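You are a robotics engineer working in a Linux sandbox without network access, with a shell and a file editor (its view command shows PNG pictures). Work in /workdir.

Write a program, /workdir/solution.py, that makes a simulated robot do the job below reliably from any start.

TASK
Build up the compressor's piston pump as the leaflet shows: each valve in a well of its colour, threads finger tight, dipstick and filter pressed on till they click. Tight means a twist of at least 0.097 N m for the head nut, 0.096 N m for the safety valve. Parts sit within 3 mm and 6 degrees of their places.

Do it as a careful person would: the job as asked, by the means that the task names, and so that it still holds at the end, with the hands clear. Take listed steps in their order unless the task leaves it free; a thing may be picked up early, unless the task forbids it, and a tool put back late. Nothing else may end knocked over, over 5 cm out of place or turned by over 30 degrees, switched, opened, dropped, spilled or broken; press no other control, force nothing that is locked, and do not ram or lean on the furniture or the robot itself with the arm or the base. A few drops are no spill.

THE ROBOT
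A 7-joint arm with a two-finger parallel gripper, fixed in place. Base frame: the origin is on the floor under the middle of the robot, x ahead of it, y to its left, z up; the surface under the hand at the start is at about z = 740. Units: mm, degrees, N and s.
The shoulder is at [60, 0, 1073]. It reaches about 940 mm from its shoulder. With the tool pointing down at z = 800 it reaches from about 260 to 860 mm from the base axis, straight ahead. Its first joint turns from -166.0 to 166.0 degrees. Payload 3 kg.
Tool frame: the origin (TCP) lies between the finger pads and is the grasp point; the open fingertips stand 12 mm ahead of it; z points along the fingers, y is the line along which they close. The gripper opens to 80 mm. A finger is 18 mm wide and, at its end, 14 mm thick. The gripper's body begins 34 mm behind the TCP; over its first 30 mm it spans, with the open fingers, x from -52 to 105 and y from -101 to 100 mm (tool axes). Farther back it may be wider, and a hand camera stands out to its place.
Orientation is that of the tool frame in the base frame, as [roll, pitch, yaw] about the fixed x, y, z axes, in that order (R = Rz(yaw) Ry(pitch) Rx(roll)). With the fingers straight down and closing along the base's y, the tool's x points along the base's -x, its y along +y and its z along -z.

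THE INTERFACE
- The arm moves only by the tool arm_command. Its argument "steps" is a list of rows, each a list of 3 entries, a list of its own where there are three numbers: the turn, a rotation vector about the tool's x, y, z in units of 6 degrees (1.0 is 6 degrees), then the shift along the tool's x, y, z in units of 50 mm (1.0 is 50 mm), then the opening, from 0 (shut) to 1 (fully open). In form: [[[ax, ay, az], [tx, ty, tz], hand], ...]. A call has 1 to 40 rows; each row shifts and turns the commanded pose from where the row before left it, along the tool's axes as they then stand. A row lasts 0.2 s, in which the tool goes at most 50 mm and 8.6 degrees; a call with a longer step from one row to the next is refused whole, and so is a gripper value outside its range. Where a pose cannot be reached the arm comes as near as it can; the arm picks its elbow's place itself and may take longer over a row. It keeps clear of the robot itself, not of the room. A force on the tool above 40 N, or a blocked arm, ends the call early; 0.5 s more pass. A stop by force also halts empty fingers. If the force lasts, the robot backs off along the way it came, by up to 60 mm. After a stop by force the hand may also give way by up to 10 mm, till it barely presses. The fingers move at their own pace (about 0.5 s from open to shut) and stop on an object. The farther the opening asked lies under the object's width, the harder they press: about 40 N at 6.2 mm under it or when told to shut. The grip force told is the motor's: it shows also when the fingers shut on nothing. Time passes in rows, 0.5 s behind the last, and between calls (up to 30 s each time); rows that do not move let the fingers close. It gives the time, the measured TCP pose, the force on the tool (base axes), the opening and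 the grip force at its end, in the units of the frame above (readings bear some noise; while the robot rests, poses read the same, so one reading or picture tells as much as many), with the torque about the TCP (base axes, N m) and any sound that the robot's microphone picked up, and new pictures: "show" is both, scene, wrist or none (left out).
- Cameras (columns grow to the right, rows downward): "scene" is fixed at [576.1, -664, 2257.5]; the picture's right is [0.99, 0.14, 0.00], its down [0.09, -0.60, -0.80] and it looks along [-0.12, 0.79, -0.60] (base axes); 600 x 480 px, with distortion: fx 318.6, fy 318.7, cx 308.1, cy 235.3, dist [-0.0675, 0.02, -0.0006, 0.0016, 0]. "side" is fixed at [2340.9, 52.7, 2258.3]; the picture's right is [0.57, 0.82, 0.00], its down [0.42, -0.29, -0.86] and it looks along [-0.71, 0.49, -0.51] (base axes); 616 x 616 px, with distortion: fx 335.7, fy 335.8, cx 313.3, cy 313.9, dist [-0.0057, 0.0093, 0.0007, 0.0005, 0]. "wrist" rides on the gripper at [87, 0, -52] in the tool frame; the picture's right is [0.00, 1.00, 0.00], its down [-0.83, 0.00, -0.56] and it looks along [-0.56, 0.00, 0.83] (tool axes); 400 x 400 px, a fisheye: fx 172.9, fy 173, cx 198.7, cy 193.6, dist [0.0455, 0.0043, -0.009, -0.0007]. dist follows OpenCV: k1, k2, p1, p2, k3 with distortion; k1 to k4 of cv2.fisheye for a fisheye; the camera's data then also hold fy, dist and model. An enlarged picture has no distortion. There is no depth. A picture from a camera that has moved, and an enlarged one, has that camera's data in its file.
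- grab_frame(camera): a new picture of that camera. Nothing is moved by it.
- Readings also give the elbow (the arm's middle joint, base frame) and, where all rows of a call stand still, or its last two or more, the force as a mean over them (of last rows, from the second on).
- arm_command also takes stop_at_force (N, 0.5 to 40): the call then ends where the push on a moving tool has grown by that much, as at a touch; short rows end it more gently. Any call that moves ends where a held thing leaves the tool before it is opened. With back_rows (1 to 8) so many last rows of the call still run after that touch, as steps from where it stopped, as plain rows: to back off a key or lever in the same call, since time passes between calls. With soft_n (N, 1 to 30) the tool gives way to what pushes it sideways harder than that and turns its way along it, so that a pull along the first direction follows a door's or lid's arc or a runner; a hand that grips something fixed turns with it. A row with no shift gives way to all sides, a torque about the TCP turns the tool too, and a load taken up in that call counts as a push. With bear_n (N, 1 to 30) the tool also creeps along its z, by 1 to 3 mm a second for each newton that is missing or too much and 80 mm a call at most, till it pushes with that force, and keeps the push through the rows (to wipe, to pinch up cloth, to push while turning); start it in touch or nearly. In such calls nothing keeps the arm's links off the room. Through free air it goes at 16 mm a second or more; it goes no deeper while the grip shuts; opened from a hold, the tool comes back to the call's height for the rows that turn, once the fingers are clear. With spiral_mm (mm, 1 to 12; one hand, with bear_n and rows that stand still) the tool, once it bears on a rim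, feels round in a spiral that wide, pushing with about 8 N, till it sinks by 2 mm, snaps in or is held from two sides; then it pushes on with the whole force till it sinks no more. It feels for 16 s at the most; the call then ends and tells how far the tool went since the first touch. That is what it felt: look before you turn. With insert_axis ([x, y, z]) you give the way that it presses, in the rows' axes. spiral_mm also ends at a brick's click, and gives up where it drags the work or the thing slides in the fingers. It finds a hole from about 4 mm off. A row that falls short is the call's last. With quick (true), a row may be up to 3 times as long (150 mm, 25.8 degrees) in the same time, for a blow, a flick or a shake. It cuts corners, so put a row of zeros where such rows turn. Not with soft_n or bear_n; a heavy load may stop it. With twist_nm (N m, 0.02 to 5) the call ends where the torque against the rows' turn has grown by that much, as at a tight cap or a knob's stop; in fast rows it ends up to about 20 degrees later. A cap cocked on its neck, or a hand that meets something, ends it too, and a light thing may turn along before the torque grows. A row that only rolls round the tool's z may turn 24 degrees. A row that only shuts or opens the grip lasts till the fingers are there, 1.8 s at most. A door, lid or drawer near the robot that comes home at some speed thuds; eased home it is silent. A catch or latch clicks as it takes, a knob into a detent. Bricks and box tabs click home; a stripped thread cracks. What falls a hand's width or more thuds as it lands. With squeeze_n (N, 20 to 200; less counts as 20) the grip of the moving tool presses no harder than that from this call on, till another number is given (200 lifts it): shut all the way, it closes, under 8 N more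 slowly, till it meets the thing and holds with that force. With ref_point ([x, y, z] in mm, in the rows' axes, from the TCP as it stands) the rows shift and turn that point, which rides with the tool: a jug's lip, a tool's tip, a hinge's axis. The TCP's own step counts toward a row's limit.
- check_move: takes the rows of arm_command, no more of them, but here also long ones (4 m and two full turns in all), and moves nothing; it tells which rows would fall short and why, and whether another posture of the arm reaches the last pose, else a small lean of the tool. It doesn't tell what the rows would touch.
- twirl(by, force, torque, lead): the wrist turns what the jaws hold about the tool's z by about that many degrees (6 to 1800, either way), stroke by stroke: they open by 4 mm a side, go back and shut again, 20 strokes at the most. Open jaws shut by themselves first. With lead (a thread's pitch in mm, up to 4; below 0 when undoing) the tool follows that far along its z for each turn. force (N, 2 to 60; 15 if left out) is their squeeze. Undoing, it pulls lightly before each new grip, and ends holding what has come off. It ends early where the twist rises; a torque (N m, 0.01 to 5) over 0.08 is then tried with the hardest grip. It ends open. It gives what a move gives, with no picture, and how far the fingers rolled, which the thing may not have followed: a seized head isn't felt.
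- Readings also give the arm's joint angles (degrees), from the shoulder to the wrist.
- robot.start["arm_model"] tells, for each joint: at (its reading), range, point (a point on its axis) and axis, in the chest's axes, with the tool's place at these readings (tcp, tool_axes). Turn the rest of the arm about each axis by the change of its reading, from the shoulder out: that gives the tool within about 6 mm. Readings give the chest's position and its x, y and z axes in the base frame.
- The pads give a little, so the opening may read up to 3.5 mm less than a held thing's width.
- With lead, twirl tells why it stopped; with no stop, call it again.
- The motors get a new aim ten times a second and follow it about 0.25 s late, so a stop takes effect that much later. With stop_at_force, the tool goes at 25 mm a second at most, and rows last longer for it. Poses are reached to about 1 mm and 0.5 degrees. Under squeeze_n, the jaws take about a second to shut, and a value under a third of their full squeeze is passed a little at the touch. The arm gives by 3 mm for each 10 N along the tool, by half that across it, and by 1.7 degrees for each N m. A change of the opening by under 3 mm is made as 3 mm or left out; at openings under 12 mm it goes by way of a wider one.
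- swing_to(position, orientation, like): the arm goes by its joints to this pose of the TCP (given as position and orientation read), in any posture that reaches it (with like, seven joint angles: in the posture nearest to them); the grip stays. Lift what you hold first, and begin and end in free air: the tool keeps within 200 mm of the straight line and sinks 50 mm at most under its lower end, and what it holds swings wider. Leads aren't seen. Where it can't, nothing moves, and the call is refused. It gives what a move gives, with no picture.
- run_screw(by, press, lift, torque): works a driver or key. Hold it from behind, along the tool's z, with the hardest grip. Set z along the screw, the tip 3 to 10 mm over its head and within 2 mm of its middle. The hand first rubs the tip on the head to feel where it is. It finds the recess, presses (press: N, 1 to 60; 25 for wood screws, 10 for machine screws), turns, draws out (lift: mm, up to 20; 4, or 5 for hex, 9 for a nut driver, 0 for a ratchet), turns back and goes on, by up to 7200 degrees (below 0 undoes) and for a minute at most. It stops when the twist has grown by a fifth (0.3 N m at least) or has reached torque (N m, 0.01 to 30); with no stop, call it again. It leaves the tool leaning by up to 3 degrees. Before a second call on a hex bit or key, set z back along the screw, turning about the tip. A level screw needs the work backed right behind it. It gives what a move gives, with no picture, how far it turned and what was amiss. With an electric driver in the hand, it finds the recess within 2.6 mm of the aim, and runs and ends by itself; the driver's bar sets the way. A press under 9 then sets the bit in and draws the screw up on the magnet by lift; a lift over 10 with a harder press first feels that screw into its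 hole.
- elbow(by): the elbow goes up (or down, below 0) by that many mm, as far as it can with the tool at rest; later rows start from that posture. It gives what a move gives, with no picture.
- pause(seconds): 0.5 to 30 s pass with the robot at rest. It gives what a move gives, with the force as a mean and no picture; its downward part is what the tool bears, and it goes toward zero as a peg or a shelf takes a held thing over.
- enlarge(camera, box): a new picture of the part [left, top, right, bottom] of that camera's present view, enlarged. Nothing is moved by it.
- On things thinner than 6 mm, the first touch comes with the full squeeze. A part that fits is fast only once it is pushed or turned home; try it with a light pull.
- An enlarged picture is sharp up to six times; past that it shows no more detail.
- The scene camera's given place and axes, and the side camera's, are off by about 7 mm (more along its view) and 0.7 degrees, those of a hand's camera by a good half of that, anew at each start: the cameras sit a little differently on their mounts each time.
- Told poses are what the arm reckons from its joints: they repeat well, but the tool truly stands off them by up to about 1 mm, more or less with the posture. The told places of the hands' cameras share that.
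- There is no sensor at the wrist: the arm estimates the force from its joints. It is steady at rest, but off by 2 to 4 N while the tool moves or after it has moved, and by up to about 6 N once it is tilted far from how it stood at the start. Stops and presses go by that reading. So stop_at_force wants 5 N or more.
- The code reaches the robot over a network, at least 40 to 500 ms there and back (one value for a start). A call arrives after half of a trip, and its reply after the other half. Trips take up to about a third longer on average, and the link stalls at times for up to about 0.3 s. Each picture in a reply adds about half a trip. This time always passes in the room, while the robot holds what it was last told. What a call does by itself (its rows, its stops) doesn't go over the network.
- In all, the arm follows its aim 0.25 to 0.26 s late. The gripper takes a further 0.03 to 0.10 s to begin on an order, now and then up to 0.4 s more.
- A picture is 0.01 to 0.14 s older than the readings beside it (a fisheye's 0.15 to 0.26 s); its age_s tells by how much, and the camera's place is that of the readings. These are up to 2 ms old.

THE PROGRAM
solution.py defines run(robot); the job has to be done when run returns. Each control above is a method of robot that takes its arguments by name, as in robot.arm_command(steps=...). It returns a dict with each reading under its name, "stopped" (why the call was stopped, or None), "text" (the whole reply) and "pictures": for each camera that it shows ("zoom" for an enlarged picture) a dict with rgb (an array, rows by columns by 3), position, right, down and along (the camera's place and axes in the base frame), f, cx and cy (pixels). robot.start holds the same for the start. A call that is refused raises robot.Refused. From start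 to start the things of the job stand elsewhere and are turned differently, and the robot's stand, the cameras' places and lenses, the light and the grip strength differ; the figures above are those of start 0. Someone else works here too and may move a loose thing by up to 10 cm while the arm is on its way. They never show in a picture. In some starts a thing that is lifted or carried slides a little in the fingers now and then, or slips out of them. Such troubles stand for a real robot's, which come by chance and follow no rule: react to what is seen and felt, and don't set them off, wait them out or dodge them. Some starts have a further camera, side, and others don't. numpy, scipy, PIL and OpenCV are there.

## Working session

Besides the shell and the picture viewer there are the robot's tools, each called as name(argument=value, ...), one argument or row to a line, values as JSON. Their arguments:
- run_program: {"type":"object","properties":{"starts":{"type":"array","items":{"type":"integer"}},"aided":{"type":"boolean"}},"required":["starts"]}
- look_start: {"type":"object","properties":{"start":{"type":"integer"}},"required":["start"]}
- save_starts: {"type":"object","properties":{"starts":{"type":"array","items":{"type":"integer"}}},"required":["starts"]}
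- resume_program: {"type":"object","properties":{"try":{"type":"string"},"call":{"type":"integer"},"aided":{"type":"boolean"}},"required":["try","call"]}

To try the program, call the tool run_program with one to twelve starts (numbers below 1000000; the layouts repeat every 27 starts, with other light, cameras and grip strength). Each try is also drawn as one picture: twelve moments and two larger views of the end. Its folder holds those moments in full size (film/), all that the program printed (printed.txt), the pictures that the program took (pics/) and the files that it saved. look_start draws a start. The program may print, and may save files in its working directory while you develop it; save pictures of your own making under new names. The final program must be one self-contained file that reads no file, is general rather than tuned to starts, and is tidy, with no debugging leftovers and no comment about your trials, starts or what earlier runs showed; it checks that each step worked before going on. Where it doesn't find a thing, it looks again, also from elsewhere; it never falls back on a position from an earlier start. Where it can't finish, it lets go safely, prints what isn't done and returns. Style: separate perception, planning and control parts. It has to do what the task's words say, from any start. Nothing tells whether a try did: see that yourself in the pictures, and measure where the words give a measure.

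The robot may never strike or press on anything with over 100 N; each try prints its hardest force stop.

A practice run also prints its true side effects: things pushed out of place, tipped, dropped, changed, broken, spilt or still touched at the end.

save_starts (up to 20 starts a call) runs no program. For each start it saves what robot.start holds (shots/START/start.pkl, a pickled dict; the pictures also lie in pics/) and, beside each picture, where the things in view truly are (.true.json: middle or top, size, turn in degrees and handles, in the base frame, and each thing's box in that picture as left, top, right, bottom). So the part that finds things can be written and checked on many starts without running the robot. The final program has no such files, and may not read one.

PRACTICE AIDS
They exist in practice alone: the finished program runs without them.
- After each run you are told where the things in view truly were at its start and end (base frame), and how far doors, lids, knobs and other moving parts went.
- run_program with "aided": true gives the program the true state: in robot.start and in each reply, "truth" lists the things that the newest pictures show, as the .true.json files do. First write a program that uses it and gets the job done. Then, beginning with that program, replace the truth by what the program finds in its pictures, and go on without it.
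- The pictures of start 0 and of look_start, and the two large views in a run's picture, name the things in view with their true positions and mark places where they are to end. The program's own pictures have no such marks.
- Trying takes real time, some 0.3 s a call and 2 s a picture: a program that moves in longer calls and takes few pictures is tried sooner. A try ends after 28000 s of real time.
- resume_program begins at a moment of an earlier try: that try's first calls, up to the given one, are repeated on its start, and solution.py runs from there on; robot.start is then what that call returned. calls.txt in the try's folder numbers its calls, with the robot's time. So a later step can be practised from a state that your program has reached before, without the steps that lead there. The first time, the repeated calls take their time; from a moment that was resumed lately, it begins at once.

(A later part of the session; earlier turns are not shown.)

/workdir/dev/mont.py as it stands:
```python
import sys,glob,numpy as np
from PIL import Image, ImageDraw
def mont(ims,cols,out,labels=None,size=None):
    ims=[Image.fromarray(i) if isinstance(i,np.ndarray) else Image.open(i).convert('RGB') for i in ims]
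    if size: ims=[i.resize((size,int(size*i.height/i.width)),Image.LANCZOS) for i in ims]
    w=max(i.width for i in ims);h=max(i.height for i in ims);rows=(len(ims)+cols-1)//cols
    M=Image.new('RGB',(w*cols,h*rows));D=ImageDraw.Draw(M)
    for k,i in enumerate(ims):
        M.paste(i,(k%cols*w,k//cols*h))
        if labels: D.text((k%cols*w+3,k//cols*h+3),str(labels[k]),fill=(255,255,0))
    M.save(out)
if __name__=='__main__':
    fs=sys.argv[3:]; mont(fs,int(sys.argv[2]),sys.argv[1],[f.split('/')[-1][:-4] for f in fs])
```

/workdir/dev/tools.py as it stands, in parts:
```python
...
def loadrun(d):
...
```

```bash
cd /workdir; ls; ls dev src runs; cat src/a_geometry.py; cat dev/wrapper.py; cat dev/tools.py
```

```text
dev
pics
runs
shots
solution.py
src
start0
view
dev:
base0.py
e1.py
e2.py
e3.py
e4.py
e5.py
fit0.py
m1.npy
m1.py
m2.py
m3.py
m4.py
mont.py
tools.py
wrapper.py

runs:
003_start2
004_start2
005_start2
006_start2
007_start2
008_start2
009_start0
009_start1
009_start2
009_start3
009_start4
009_start5
009_start6
009_start7
009_start8

src:
a_geometry.py
"""Builds up the compressor's piston pump as its leaflet shows.

The file has five parts: geometry, the models of the parts, perception, planning, control and
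the job itself. Lengths are in mm, angles in degrees and forces in N.
"""
from dataclasses import dataclass, field

import cv2
import numpy as np
from scipy.spatial.transform import Rotation

# ======================================================================================
# Geometry
# ======================================================================================

X, Y, Z = np.eye(3)


def turn(vector):
    """The rotation matrix of a rotation vector in degrees."""
    return Rotation.from_rotvec(vector, degrees=True).as_matrix()


def turn_vector(matrix):
    return Rotation.from_matrix(matrix).as_rotvec(degrees=True)


def unit(vector):
    return vector / np.maximum(np.linalg.norm(vector, axis=-1, keepdims=True), 1e-9)


def heading(angle):
    """The level unit vector at this angle from the base's x."""
    return np.array([np.cos(np.radians(angle)), np.sin(np.radians(angle)), 0.0])


def bearing(vector):
    return np.degrees(np.arctan2(vector[1], vector[0]))


def wrap(angle, period=360.0):
    return (angle + period / 2) % period - period / 2


def swing(start, end):
    """The shortest rotation vector that takes one unit vector to another."""
    normal = np.cross(start, end)
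    return unit(normal) * np.degrees(np.arctan2(np.linalg.norm(normal), start @ end))


def fingers_down(azimuth):
    """The tool's axes with the fingers straight down and the hand camera facing that way."""
    return turn(azimuth * Z) @ np.diag([-1.0, 1.0, -1.0])


class Pose:
    """A rigid placement. With @ it places another pose, or points."""

    def __init__(self, position=(0, 0, 0), axes=None):
        self.p = np.array(position, float)
        self.R = np.eye(3) if axes is None else np.array(axes, float)

    @classmethod
    def level(cls, position, yaw):
        return cls(position, turn(yaw * Z))

    def __matmul__(self, other):
        if isinstance(other, Pose):
            return Pose(self.R @ other.p + self.p, self.R @ other.R)
        return np.asarray(other, float) @ self.R.T + self.p

    def inverse(self):
        return Pose(-self.R.T @ self.p, self.R.T)

    def shifted(self, offset):
        """This pose moved along the axes that it is given in."""
        return Pose(self.p + offset, self.R)

    def nudged(self, step):
        """This pose moved along its own axes (step[:3]) and turned about them (step[3:])."""
        return self @ Pose(step[:3], turn(step[3:]))

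    def angle_to(self, other):
        return np.linalg.norm(turn_vector(self.R.T @ other.R))

    @property
    def yaw(self):
        return bearing(self.R[:, 0])

    @property
    def tilt(self):
        return np.degrees(np.arccos(np.clip(self.R[2, 2], -1, 1)))


# ---------------- development wrapper (not part of the final program) ----------------
import pickle as _pickle, time as _time, traceback as _tb
class _Tap:
    def __init__(s, robot):
        s._r=robot; s.start=robot.start; s.Refused=robot.Refused; s.log=[]; s.n=0; s.npic=0
        s.log.append(dict(name='start',args={},reply=s._strip(robot.start)))
    def _strip(s,r):
        r=dict(r); r['pictures']={c:{k:v for k,v in p.items() if k!='rgb'} for c,p in r.get('pictures',{}).items()}; return r
    def __getattr__(s,name):
        f=getattr(s._r,name)
        def call(**kw):
            s.n+=1
            try: r=f(**kw)
            except s.Refused as e:
                s.log.append(dict(name=name,args=kw,refused=str(e))); raise
            s.log.append(dict(name=name,args=kw,reply=s._strip(r))); return r
        return call
_run=run
TAP=None
def run(robot):
    global TAP
    TAP=_Tap(robot); t=_time.process_time()
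    try: _run(TAP)
    finally:
        _pickle.dump(TAP.log,open('log.pkl','wb')); print('cpu %.0f s'%(_time.process_time()-t))
import sys,json,pickle,numpy as np,cv2
sys.path.insert(0,'/workdir/dev')
from base0 import *
from mont import mont
from PIL import Image
def loadpic(path):
    d=json.load(open(path[:-4]+'.json')); d={k:(np.array(v) if isinstance(v,list) else v) for k,v in d.items()}; d['rgb']=np.array(Image.open(path).convert('RGB')); return d
def rectify(pic,c,yaw,w,h,res):
    xs=(np.arange(int(w/res))+.5)*res-w/2; ys=h/2-(np.arange(int(h/res))+.5)*res
    X,Y=np.meshgrid(xs,ys); P=np.stack([X.ravel(),Y.ravel(),0*X.ravel()],-1)@Rz(yaw).T+c
    uv=project(pic,P).astype(np.float32).reshape(X.shape+(2,))
    return cv2.remap(pic['rgb'],uv[...,0],uv[...,1],cv2.INTER_CUBIC)
def grid(im,res,step=10):
    im=im.copy(); h,w=im.shape[:2]
    for k in range(-50,51):
        x=int(round(w/2+k*step/res-.5)); y=int(round(h/2+k*step/res-.5))
        col=(255,255,0) if k%5==0 else (0,255,255)
        if 0<=x<w: im[::4,x]=col
        if 0<=y<h: im[y,::4]=col
    return im
import glob,os
def loadrun(d):
    "log entries with rgb put back"
    log=pickle.load(open(d+'/log.pkl','rb')); k=-1
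    for e in log:
        if 'reply' in e and e['reply'].get('pictures'):
            k+=1
            for c,p in e['reply']['pictures'].items():
                f=f'{d}/pics/{k:03d}_{c}.png'
                p['rgb']=np.array(Image.open(f).convert('RGB'))
    return log
```

```bash
cd /workdir; cat dev/base0.py; cat dev/e5.py; cat dev/fit0.py; cat dev/mont.py; ls runs/009_start0 runs/009_start0/pics; cat runs/009_start0/calls.txt
```

```text
import numpy as np, cv2, pickle
from scipy.spatial.transform import Rotation as Rot

def R_of(o): return Rot.from_euler('xyz', o, degrees=True).as_matrix()
def Rz(a):
    a=np.radians(a); c,s=np.cos(a),np.sin(a); return np.array([[c,-s,0],[s,c,0],[0,0,1.]])
def Ry(a):
    a=np.radians(a); c,s=np.cos(a),np.sin(a); return np.array([[c,0,s],[0,1,0],[-s,0,c]])
def Rx(a):
    a=np.radians(a); c,s=np.cos(a),np.sin(a); return np.array([[1,0,0],[0,c,-s],[0,s,c]])
def down(az, tilt=0.):
    "tool pointing down, camera looking along azimuth az; tilt>0 leans the fingers toward az"
    return Rz(az) @ Ry(-tilt) @ np.diag([-1.,1,-1])
def project(pic, P):
    P=np.atleast_2d(P); d=P-pic['position']
    c=np.stack([d@pic['right'],d@pic['down'],d@pic['along']],-1)
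    fy=pic.get('fy',pic['f'])
    if pic.get('model')=='fisheye':
        r=np.hypot(c[:,0],c[:,1]); th=np.arctan2(r,c[:,2]); k=pic['dist']
        td=th*(1+k[0]*th**2+k[1]*th**4+k[2]*th**6+k[3]*th**8); s=td/np.maximum(r,1e-9)
        x,y=c[:,0]*s,c[:,1]*s
    else:
        x,y=c[:,0]/c[:,2],c[:,1]/c[:,2]
        if 'dist' in pic:
            k1,k2,p1,p2,k3=pic['dist']; r2=x*x+y*y; q=1+k1*r2+k2*r2*r2+k3*r2**3
            x,y=x*q+2*p1*x*y+p2*(r2+2*x*x), y*q+p1*(r2+2*y*y)+2*p2*x*y
    return np.stack([pic['f']*x+pic['cx'],fy*y+pic['cy']],-1)

class Arm:
    def __init__(s, robot):
        s.robot=robot; s.r=robot.start; s.hand=min(1,s.r['opening']/80); s.log=[]; s.wrist=s.r['pictures'].get('wrist'); s.truth={}
    @property
    def p(s): return np.array(s.r['position'],float)
    @property
    def R(s): return R_of(s.r['orientation'])
    def took(s,r,tag=''):
        s.r=r
        if 'wrist' in r.get('pictures',{}): s.wrist=r['pictures']['wrist']
        return r
    def rows(s,p0,R0,p1,R1,hand,v=45.,w=8.):
        rv=Rot.from_matrix(R0.T@R1).as_rotvec(degrees=True)
        n=int(max(1,np.ceil(np.linalg.norm(p1-p0)/v),np.ceil(np.linalg.norm(rv)/w)))
        out=[];R=R0;dR=Rot.from_rotvec(rv/n,degrees=True).as_matrix()
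        for i in range(n):
            out.append([list(rv/n/6),list(R.T@(p1-p0)/n/50),hand]); R=R@dR
        return out
    def go(s,p,R=None,hand=None,v=45.,w=8.,**kw):
        if hand is not None: s.hand=hand
        R=s.R if R is None else R
        rows=s.rows(s.p,s.R,np.array(p,float),R,s.hand,v,w)
        kw.setdefault('show','none')
        while rows:
            r=s.took(s.robot.arm_command(steps=[[list(map(float,a)),list(map(float,b)),float(c)] for a,b,c in rows[:40]],**kw)); rows=rows[40:]
            if r['stopped']: print('STOP',r['stopped']); break
        return r
    def zoom(s,P,half,cam='wrist',tag=''):
        pic=s.wrist if cam=='wrist' else s.robot.start['pictures'][cam]
        if cam=='wrist':
            pic=dict(pic); R=s.R
            pic.update(position=s.p+R@[87,0,-52.7],right=R@[0,1,0],down=R@[-.8264,0,-.5632],along=R@[-.5632,0,.8264])
        u,v=project(pic,np.array(P,float))[0]
        H,W=pic['rgb'].shape[:2]; u=np.clip(u,half,W-half); v=np.clip(v,half,H-half)
        r=s.robot.enlarge(camera=cam,box=[float(u-half),float(v-half),float(u+half),float(v+half)])
        z=r['pictures']['zoom']; z['tcp']=s.p; z['R']=s.R; z['tag']=tag; z['truth']=r.get('truth'); z['box']=[u-half,v-half,u+half,v+half]
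        s.log.append(z); return z
    def frame(s,tag=''):
        r=s.robot.grab_frame(camera='wrist'); z=r['pictures']['wrist']; z['tcp']=s.p; z['R']=s.R; z['tag']=tag; z['truth']=r.get('truth'); s.log.append(z); s.wrist=z; return z
    def save(s): pickle.dump(s.log,open('log.pkl','wb'))
SH=np.array([60,0,0.])
def run(robot):
    a=Arm(robot)
    def still(n=2): return a.took(robot.arm_command(steps=[[[0,0,0],[0,0,0],a.hand]]*n,show='none'))
    b=bearing(a.p-SH)
    a.go(SH+heading(b)*480+Z*1090,down(b)); 
    a.took(robot.elbow(by=150)); print(a.r['joint angles'])
    still(); robot.enlarge(camera='wrist',box=[105,170,295,360])
    a.hand=.3; still(4); robot.enlarge(camera='wrist',box=[150,220,250,320]); a.hand=1
    far=[-20,10,40,70,100]; near=[95,45,-5]
    if b>40: far=far[::-1]; near=near[::-1]
    def arc(b1,r,z,t):
        b0=bearing(a.p-SH)
        if abs(b1-b0)>45: a.go(SH+heading((b0+b1)/2)*max(r,420)+Z*z,down((b0+b1)/2,t))
        r=a.go(SH+heading(b1)*r+Z*z,down(b1,t)); still(1); print(b1,a.r['position'],a.r['joint angles'])
        robot.enlarge(camera='wrist',box=[99,84,299,284])
    for b1 in far: arc(b1,650,1080,-14)
    for b1 in near: arc(b1,360,1070,-20)
    robot.grab_frame(camera='wrist')
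from tools import *
from scipy.optimize import least_squares
def circle(x,y,z,r,pol=0,n=None,a0=0,a1=360):
    n=n or max(16,int(2*np.pi*r/1.5)); a=np.radians(np.linspace(a0,a1,n,endpoint=False)+.5*(a1-a0)/n)
    return np.c_[x+r*np.cos(a),y+r*np.sin(a),np.full(n,z),-np.sin(a),np.cos(a),np.zeros(n),np.full(n,pol)]
def line(a,b,pol=0,n=None):
    a=np.array(a,float);b=np.array(b,float);L=np.linalg.norm(b-a); n=n or max(3,int(L/2.5)); t=(np.arange(n)+.5)/n
    return np.c_[a+t[:,None]*(b-a),np.tile((b-a)/L,(n,1)),np.full(n,pol)]
def rect(w,h,z,r,pol=0,cx=0,n=(30,12)):
    a,b=w/2,h/2
    return np.vstack([line((cx-a+r,-b,z),(cx+a-r,-b,z),pol,n[0]),line((cx+a,-b+r,z),(cx+a,b-r,z),pol,n[1]),line((cx+a-r,b,z),(cx-a+r,b,z),pol,n[0]),line((cx-a,b-r,z),(cx-a,-b+r,z),pol,n[1])])
def corrected(pic,m):
    A=np.array([pic['right'],pic['down'],pic['along']]); q=dict(pic)
    q['position']=pic['position']+m[:3]@A; B=Rot.from_rotvec(m[3:],degrees=True).as_matrix().T@A
    q['right'],q['down'],q['along']=B; return q
def place(E,pose):
    R=Rz(pose[3]) if len(pose)==4 else Rz(pose[3])@Ry(pose[4])@Rx(pose[5]); return E[:,:3]@R.T+pose[:3],E[:,3:6]@R.T
def search(pic,P,T,pol,rng,thr=4):
    uv=project(pic,P); t=project(pic,P+T*.1)-uv; sc=np.linalg.norm(t,axis=1)*10; t/=np.linalg.norm(t,axis=1,keepdims=True)
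    n=np.c_[t[:,1],-t[:,0]]  # points to left of travel seen from above (inside of CCW)
    s=np.arange(-rng,rng+.01,.5)
    if 'fl' not in pic: pic['fl']=cv2.GaussianBlur(pic['rgb'].astype(np.float32),(0,0),.7)
    prof=0
    for k in (-1,0,1):
        q=(uv[:,None]+n[:,None]*s[None,:,None]+k*t[:,None]).astype(np.float32)
        prof=prof+cv2.remap(pic['fl'],q[...,0],q[...,1],cv2.INTER_LINEAR,borderMode=cv2.BORDER_REPLICATE)/3
    d=(prof[:,2:]-prof[:,:-2]); s=s[1:-1]
    g=np.linalg.norm(d,axis=2)/1.732; g=np.where((pol[:,None]==0)|(d.sum(2)*pol[:,None]>0),g,0)
    pk=np.zeros_like(g); pk[:,1:-1]=np.where((g[:,1:-1]>=g[:,:-2])&(g[:,1:-1]>=g[:,2:]),g[:,1:-1],0)
    i=np.clip(np.argmax(np.sqrt(pk)*np.exp(-.5*(s/(rng*.7))**2),1),1,len(s)-2); r=np.arange(len(i))
    a,b,c=g[r,i-1],g[r,i],g[r,i+1]; off=s[i]+.5*np.clip(.5*(a-c)/np.minimum(a-2*b+c,-1e-6),-1,1)
    H,W=pic['rgb'].shape[:2]
    ok=(pk[r,i]>thr)&(uv[:,0]>3)&(uv[:,0]<W-4)&(uv[:,1]>3)&(uv[:,1]<H-4)
    return uv+n*off[:,None],n,ok,sc
def fit(pics,build,x0,rngs=(10,6,4,3,2.5,2.5),free=None,prior=None):
    "build(x,k,pic)->(pic,P,T,pol)"
    x=np.array(x0,float); free=np.arange(len(x)) if free is None else np.array(free)
    for rng in rngs:
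        obs=[]
        for k,p in enumerate(pics):
            q,P,T,pol=build(x,k,p); obs.append(search(q,P,T,pol,rng))
        def res(y,split=False):
            z=x.copy(); z[free]=y; o=[]
            for k,p in enumerate(pics):
                q,P,T,pol=build(z,k,p); u,n,ok,sc=obs[k]; o.append((((project(q,P)-u)*n).sum(1))[ok])
            if split: return o
            if prior: o.append(prior(z))
            return np.concatenate(o)
        s=least_squares(res,x[free],loss='cauchy',f_scale=max(.4,rng/6),diff_step=None,max_nfev=8); x[free]=s.x
    print('med res px',[round(float(np.median(abs(r))),2) for r in res(s.x,True)],[f'{o[2].mean():.2f}' for o in obs])
    return x
def draw(pic,P,k=2):
    im=cv2.resize(pic['rgb'],None,fx=k,fy=k,interpolation=cv2.INTER_CUBIC)
    for u,v in project(pic,P):
        if abs(u)<5000 and abs(v)<5000: cv2.circle(im,(int(round((u+.5)*k-.5)),int(round((v+.5)*k-.5))),1,(255,0,255),-1)
    return im
import sys,glob,numpy as np
from PIL import Image, ImageDraw
def mont(ims,cols,out,labels=None,size=None):
    ims=[Image.fromarray(i) if isinstance(i,np.ndarray) else Image.open(i).convert('RGB') for i in ims]
    if size: ims=[i.resize((size,int(size*i.height/i.width)),Image.LANCZOS) for i in ims]
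    w=max(i.width for i in ims);h=max(i.height for i in ims);rows=(len(ims)+cols-1)//cols
    M=Image.new('RGB',(w*cols,h*rows));D=ImageDraw.Draw(M)
    for k,i in enumerate(ims):
        M.paste(i,(k%cols*w,k//cols*h))
        if labels: D.text((k%cols*w+3,k//cols*h+3),str(labels[k]),fill=(255,255,0))
    M.save(out)
if __name__=='__main__':
    fs=sys.argv[3:]; mont(fs,int(sys.argv[2]),sys.argv[1],[f.split('/')[-1][:-4] for f in fs])
runs/009_start0:
calls.txt
film
film.png
log.pkl
pics
printed.txt
solution.py

runs/009_start0/pics:
000_scene.json
000_scene.png
000_side.json
000_side.png
000_wrist.json
000_wrist.png
004_zoom.json
004_zoom.png
007_zoom.json
007_zoom.png
010_zoom.json
010_zoom.png
014_zoom.json
014_zoom.png
017_zoom.json
017_zoom.png
021_zoom.json
021_zoom.png
024_zoom.json
024_zoom.png
028_zoom.json
028_zoom.png
033_zoom.json
033_zoom.png
037_zoom.json
037_zoom.png
038_wrist.json
038_wrist.png
1 2.6 s arm_command
2 3.5 s elbow
3 4.5 s arm_command
4 4.6 s enlarge
5 6.5 s arm_command
6 6.6 s enlarge
7 9.2 s arm_command
8 10.8 s arm_command
9 10.9 s enlarge
10 14.0 s arm_command
11 15.6 s arm_command
12 15.7 s enlarge
13 18.0 s arm_command
14 18.8 s arm_command
15 18.9 s enlarge
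16 21.1 s arm_command
17 22.0 s arm_command
18 22.1 s enlarge
19 24.4 s arm_command
20 25.2 s arm_command
21 25.4 s enlarge
22 27.6 s arm_command
23 28.4 s arm_command
24 28.5 s enlarge
25 30.8 s arm_command
26 32.9 s arm_command
27 33.8 s arm_command
28 33.9 s enlarge
29 35.3 s arm_command
30 36.9 s arm_command
31 37.7 s arm_command
32 37.8 s enlarge
33 38.0 s grab_frame
```

```bash
cd /workdir; python - <<'E'
import re
s=open('dev/tools.py').read()
i=s.index('def loadrun')
s=s[:i]+'''def loadrun(d):
    "log entries with rgb put back"
    log=pickle.load(open(d+'/log.pkl','rb'))
    nums=sorted({int(os.path.basename(f).split('_')[0]) for f in glob.glob(d+'/pics/*.png')})
    es=[e for e in log if 'reply' in e and e['reply'].get('pictures')]
    if len(nums)!=len(es): print('mismatch',len(nums),len(es))
    for k,e in zip(nums,es):
        for c,p in e['reply']['pictures'].items():
            f=f'{d}/pics/{k:03d}_{c}.png'; p['file']=f
            if os.path.exists(f): p['rgb']=np.array(Image.open(f).convert('RGB'))
    return log
'''
open('dev/tools.py','w').write(s)
E
cd dev; python - <<'E'
from tools import *
for s in (0,4):
    log=loadrun(f'/workdir/runs/009_start{s}')
    ims=[p['rgb'] for e in log[1:] if 'reply' in e for p in e['reply']['pictures'].values()]
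    mont(ims,4,f'/workdir/view/sv{s}.png')
E
```

```text
(no output)
```

View /workdir/view/sv0.png

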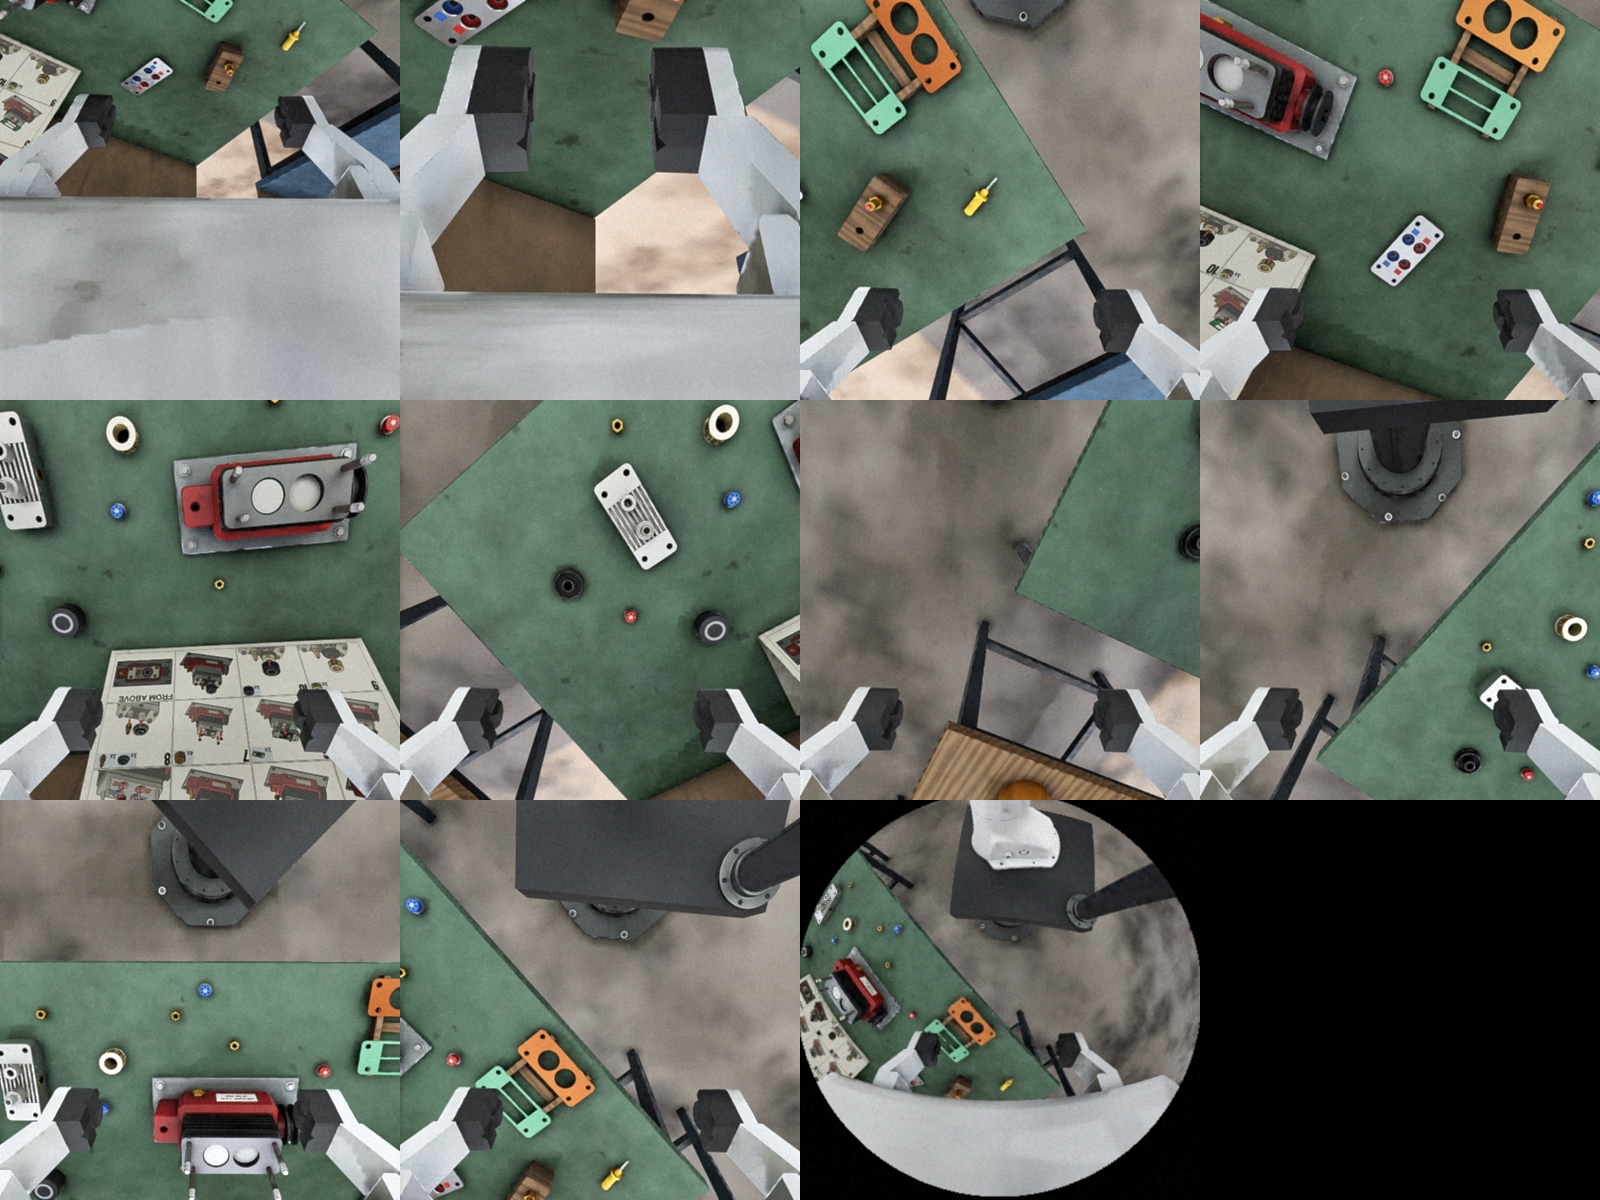

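View /workdir/view/sv4.png

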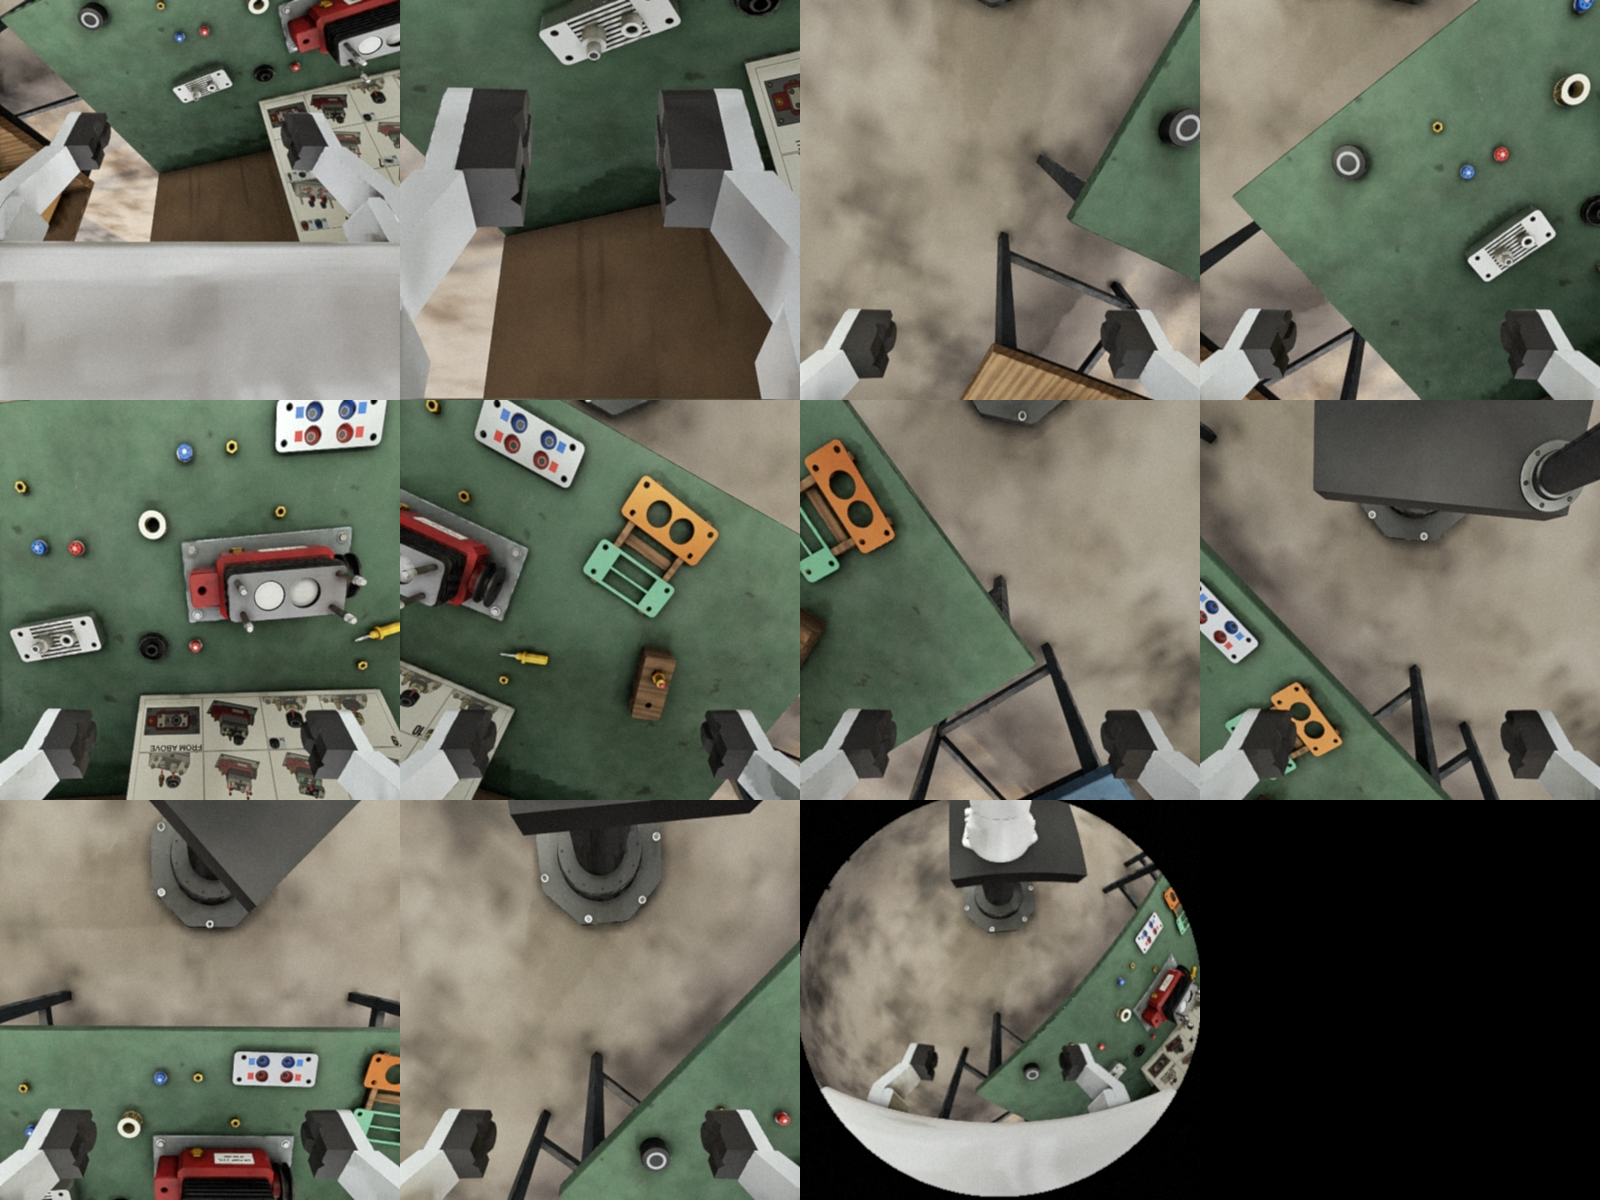

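```bash
cd /workdir/dev; python - <<'E'
from tools import *
L=pickle.load(open('/workdir/runs/005_start2/log.pkl','rb'))
print([(i,p['tag']) for i,p in enumerate(L)])
T={p['tag']:p for p in L}
tags=['head_top','head_obl','plate_top','plate_obl','safety_top','safety_obl','dip_top','dip_obl','red_top','red_obl','nut_top','nut_obl','cover_top','cover_obl','elem_top','elem_obl','base_top','base_obl','blue_top','blue_obl']
mont([T[t]['rgb'] for t in tags],5,'/workdir/view/cu.png',tags)
for r in ('006','008'):
    L=pickle.load(open(f'/workdir/runs/{r}_start2/log.pkl','rb')); print([(i,p['tag']) for i,p in enumerate(L)])
E
cat m4.py | head -60
```

```text
[(0, 'leaf'), (1, 'leaf'), (2, 'leaf'), (3, 'leaf'), (4, 'leaf'), (5, 'leaf'), (6, 'leaf'), (7, 'leaf'), (8, 'copper_top'), (9, 'copper_obl'), (10, 'headg_top'), (11, 'headg_obl'), (12, 'plate_top'), (13, 'plate_obl'), (14, 'safety_top'), (15, 'safety_obl'), (16, 'dip_top'), (17, 'dip_obl'), (18, 'red_top'), (19, 'red_obl'), (20, 'nut_top'), (21, 'nut_obl'), (22, 'cover_top'), (23, 'cover_obl'), (24, 'elem_top'), (25, 'elem_obl'), (26, 'blue_top'), (27, 'blue_obl'), (28, 'head_top'), (29, 'head_obl'), (30, 'base_top'), (31, 'base_obl'), (32, '')]
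[(0, 'pump'), (1, 'pump'), (2, 'pump'), (3, 'pump'), (4, 'pump'), (5, 'pump'), (6, 'pump'), (7, 'pump'), (8, 'pump'), (9, 'pump'), (10, 'pump'), (11, 'pump'), (12, 'pump'), (13, 'finger'), (14, 'finger'), (15, 'finger'), (16, 'finger'), (17, '')]
[(0, 'hand'), (1, 'hand'), (2, 'hand'), (3, 'hand'), (4, 'hand'), (5, 'hand'), (6, 'hand'), (7, 'hand'), (8, 'hand'), (9, 'pump'), (10, 'pump2'), (11, 'pump'), (12, 'pump2'), (13, 'pump'), (14, 'pump2'), (15, 'pump'), (16, 'pump2'), (17, 'pump'), (18, 'pump2'), (19, 'pump'), (20, 'pump2'), (21, 'rest'), (22, 'rest'), (23, 'finger'), (24, 'finger'), (25, 'finger'), (26, 'finger')]
from fit0 import *
np.set_printoptions(precision=2,suppress=True,linewidth=200)
m=np.array([-3.4,-1.3,6.8,0,.25,-.07])
Z={z['tag']:corrected(z,m) for z in pickle.load(open('../runs/005_start2/log.pkl','rb'))}
o=[]
for tag,c,yaw in (('copper_obl',[223,575,755.5],-38),('headg_obl',[282,650,755.5],-38),('plate_obl',[371,737,750],-170),('head_obl',[793,337,768],30),('head_top',[793,337,768],30),('dip_top',[403,412,750],-58+90)):
    o.append(grid(rectify(Z[tag],np.array(c,float),yaw,150,80 if tag!='dip_top' else 80,.19),.19))
mont(o,2,'../view/a.png')
```

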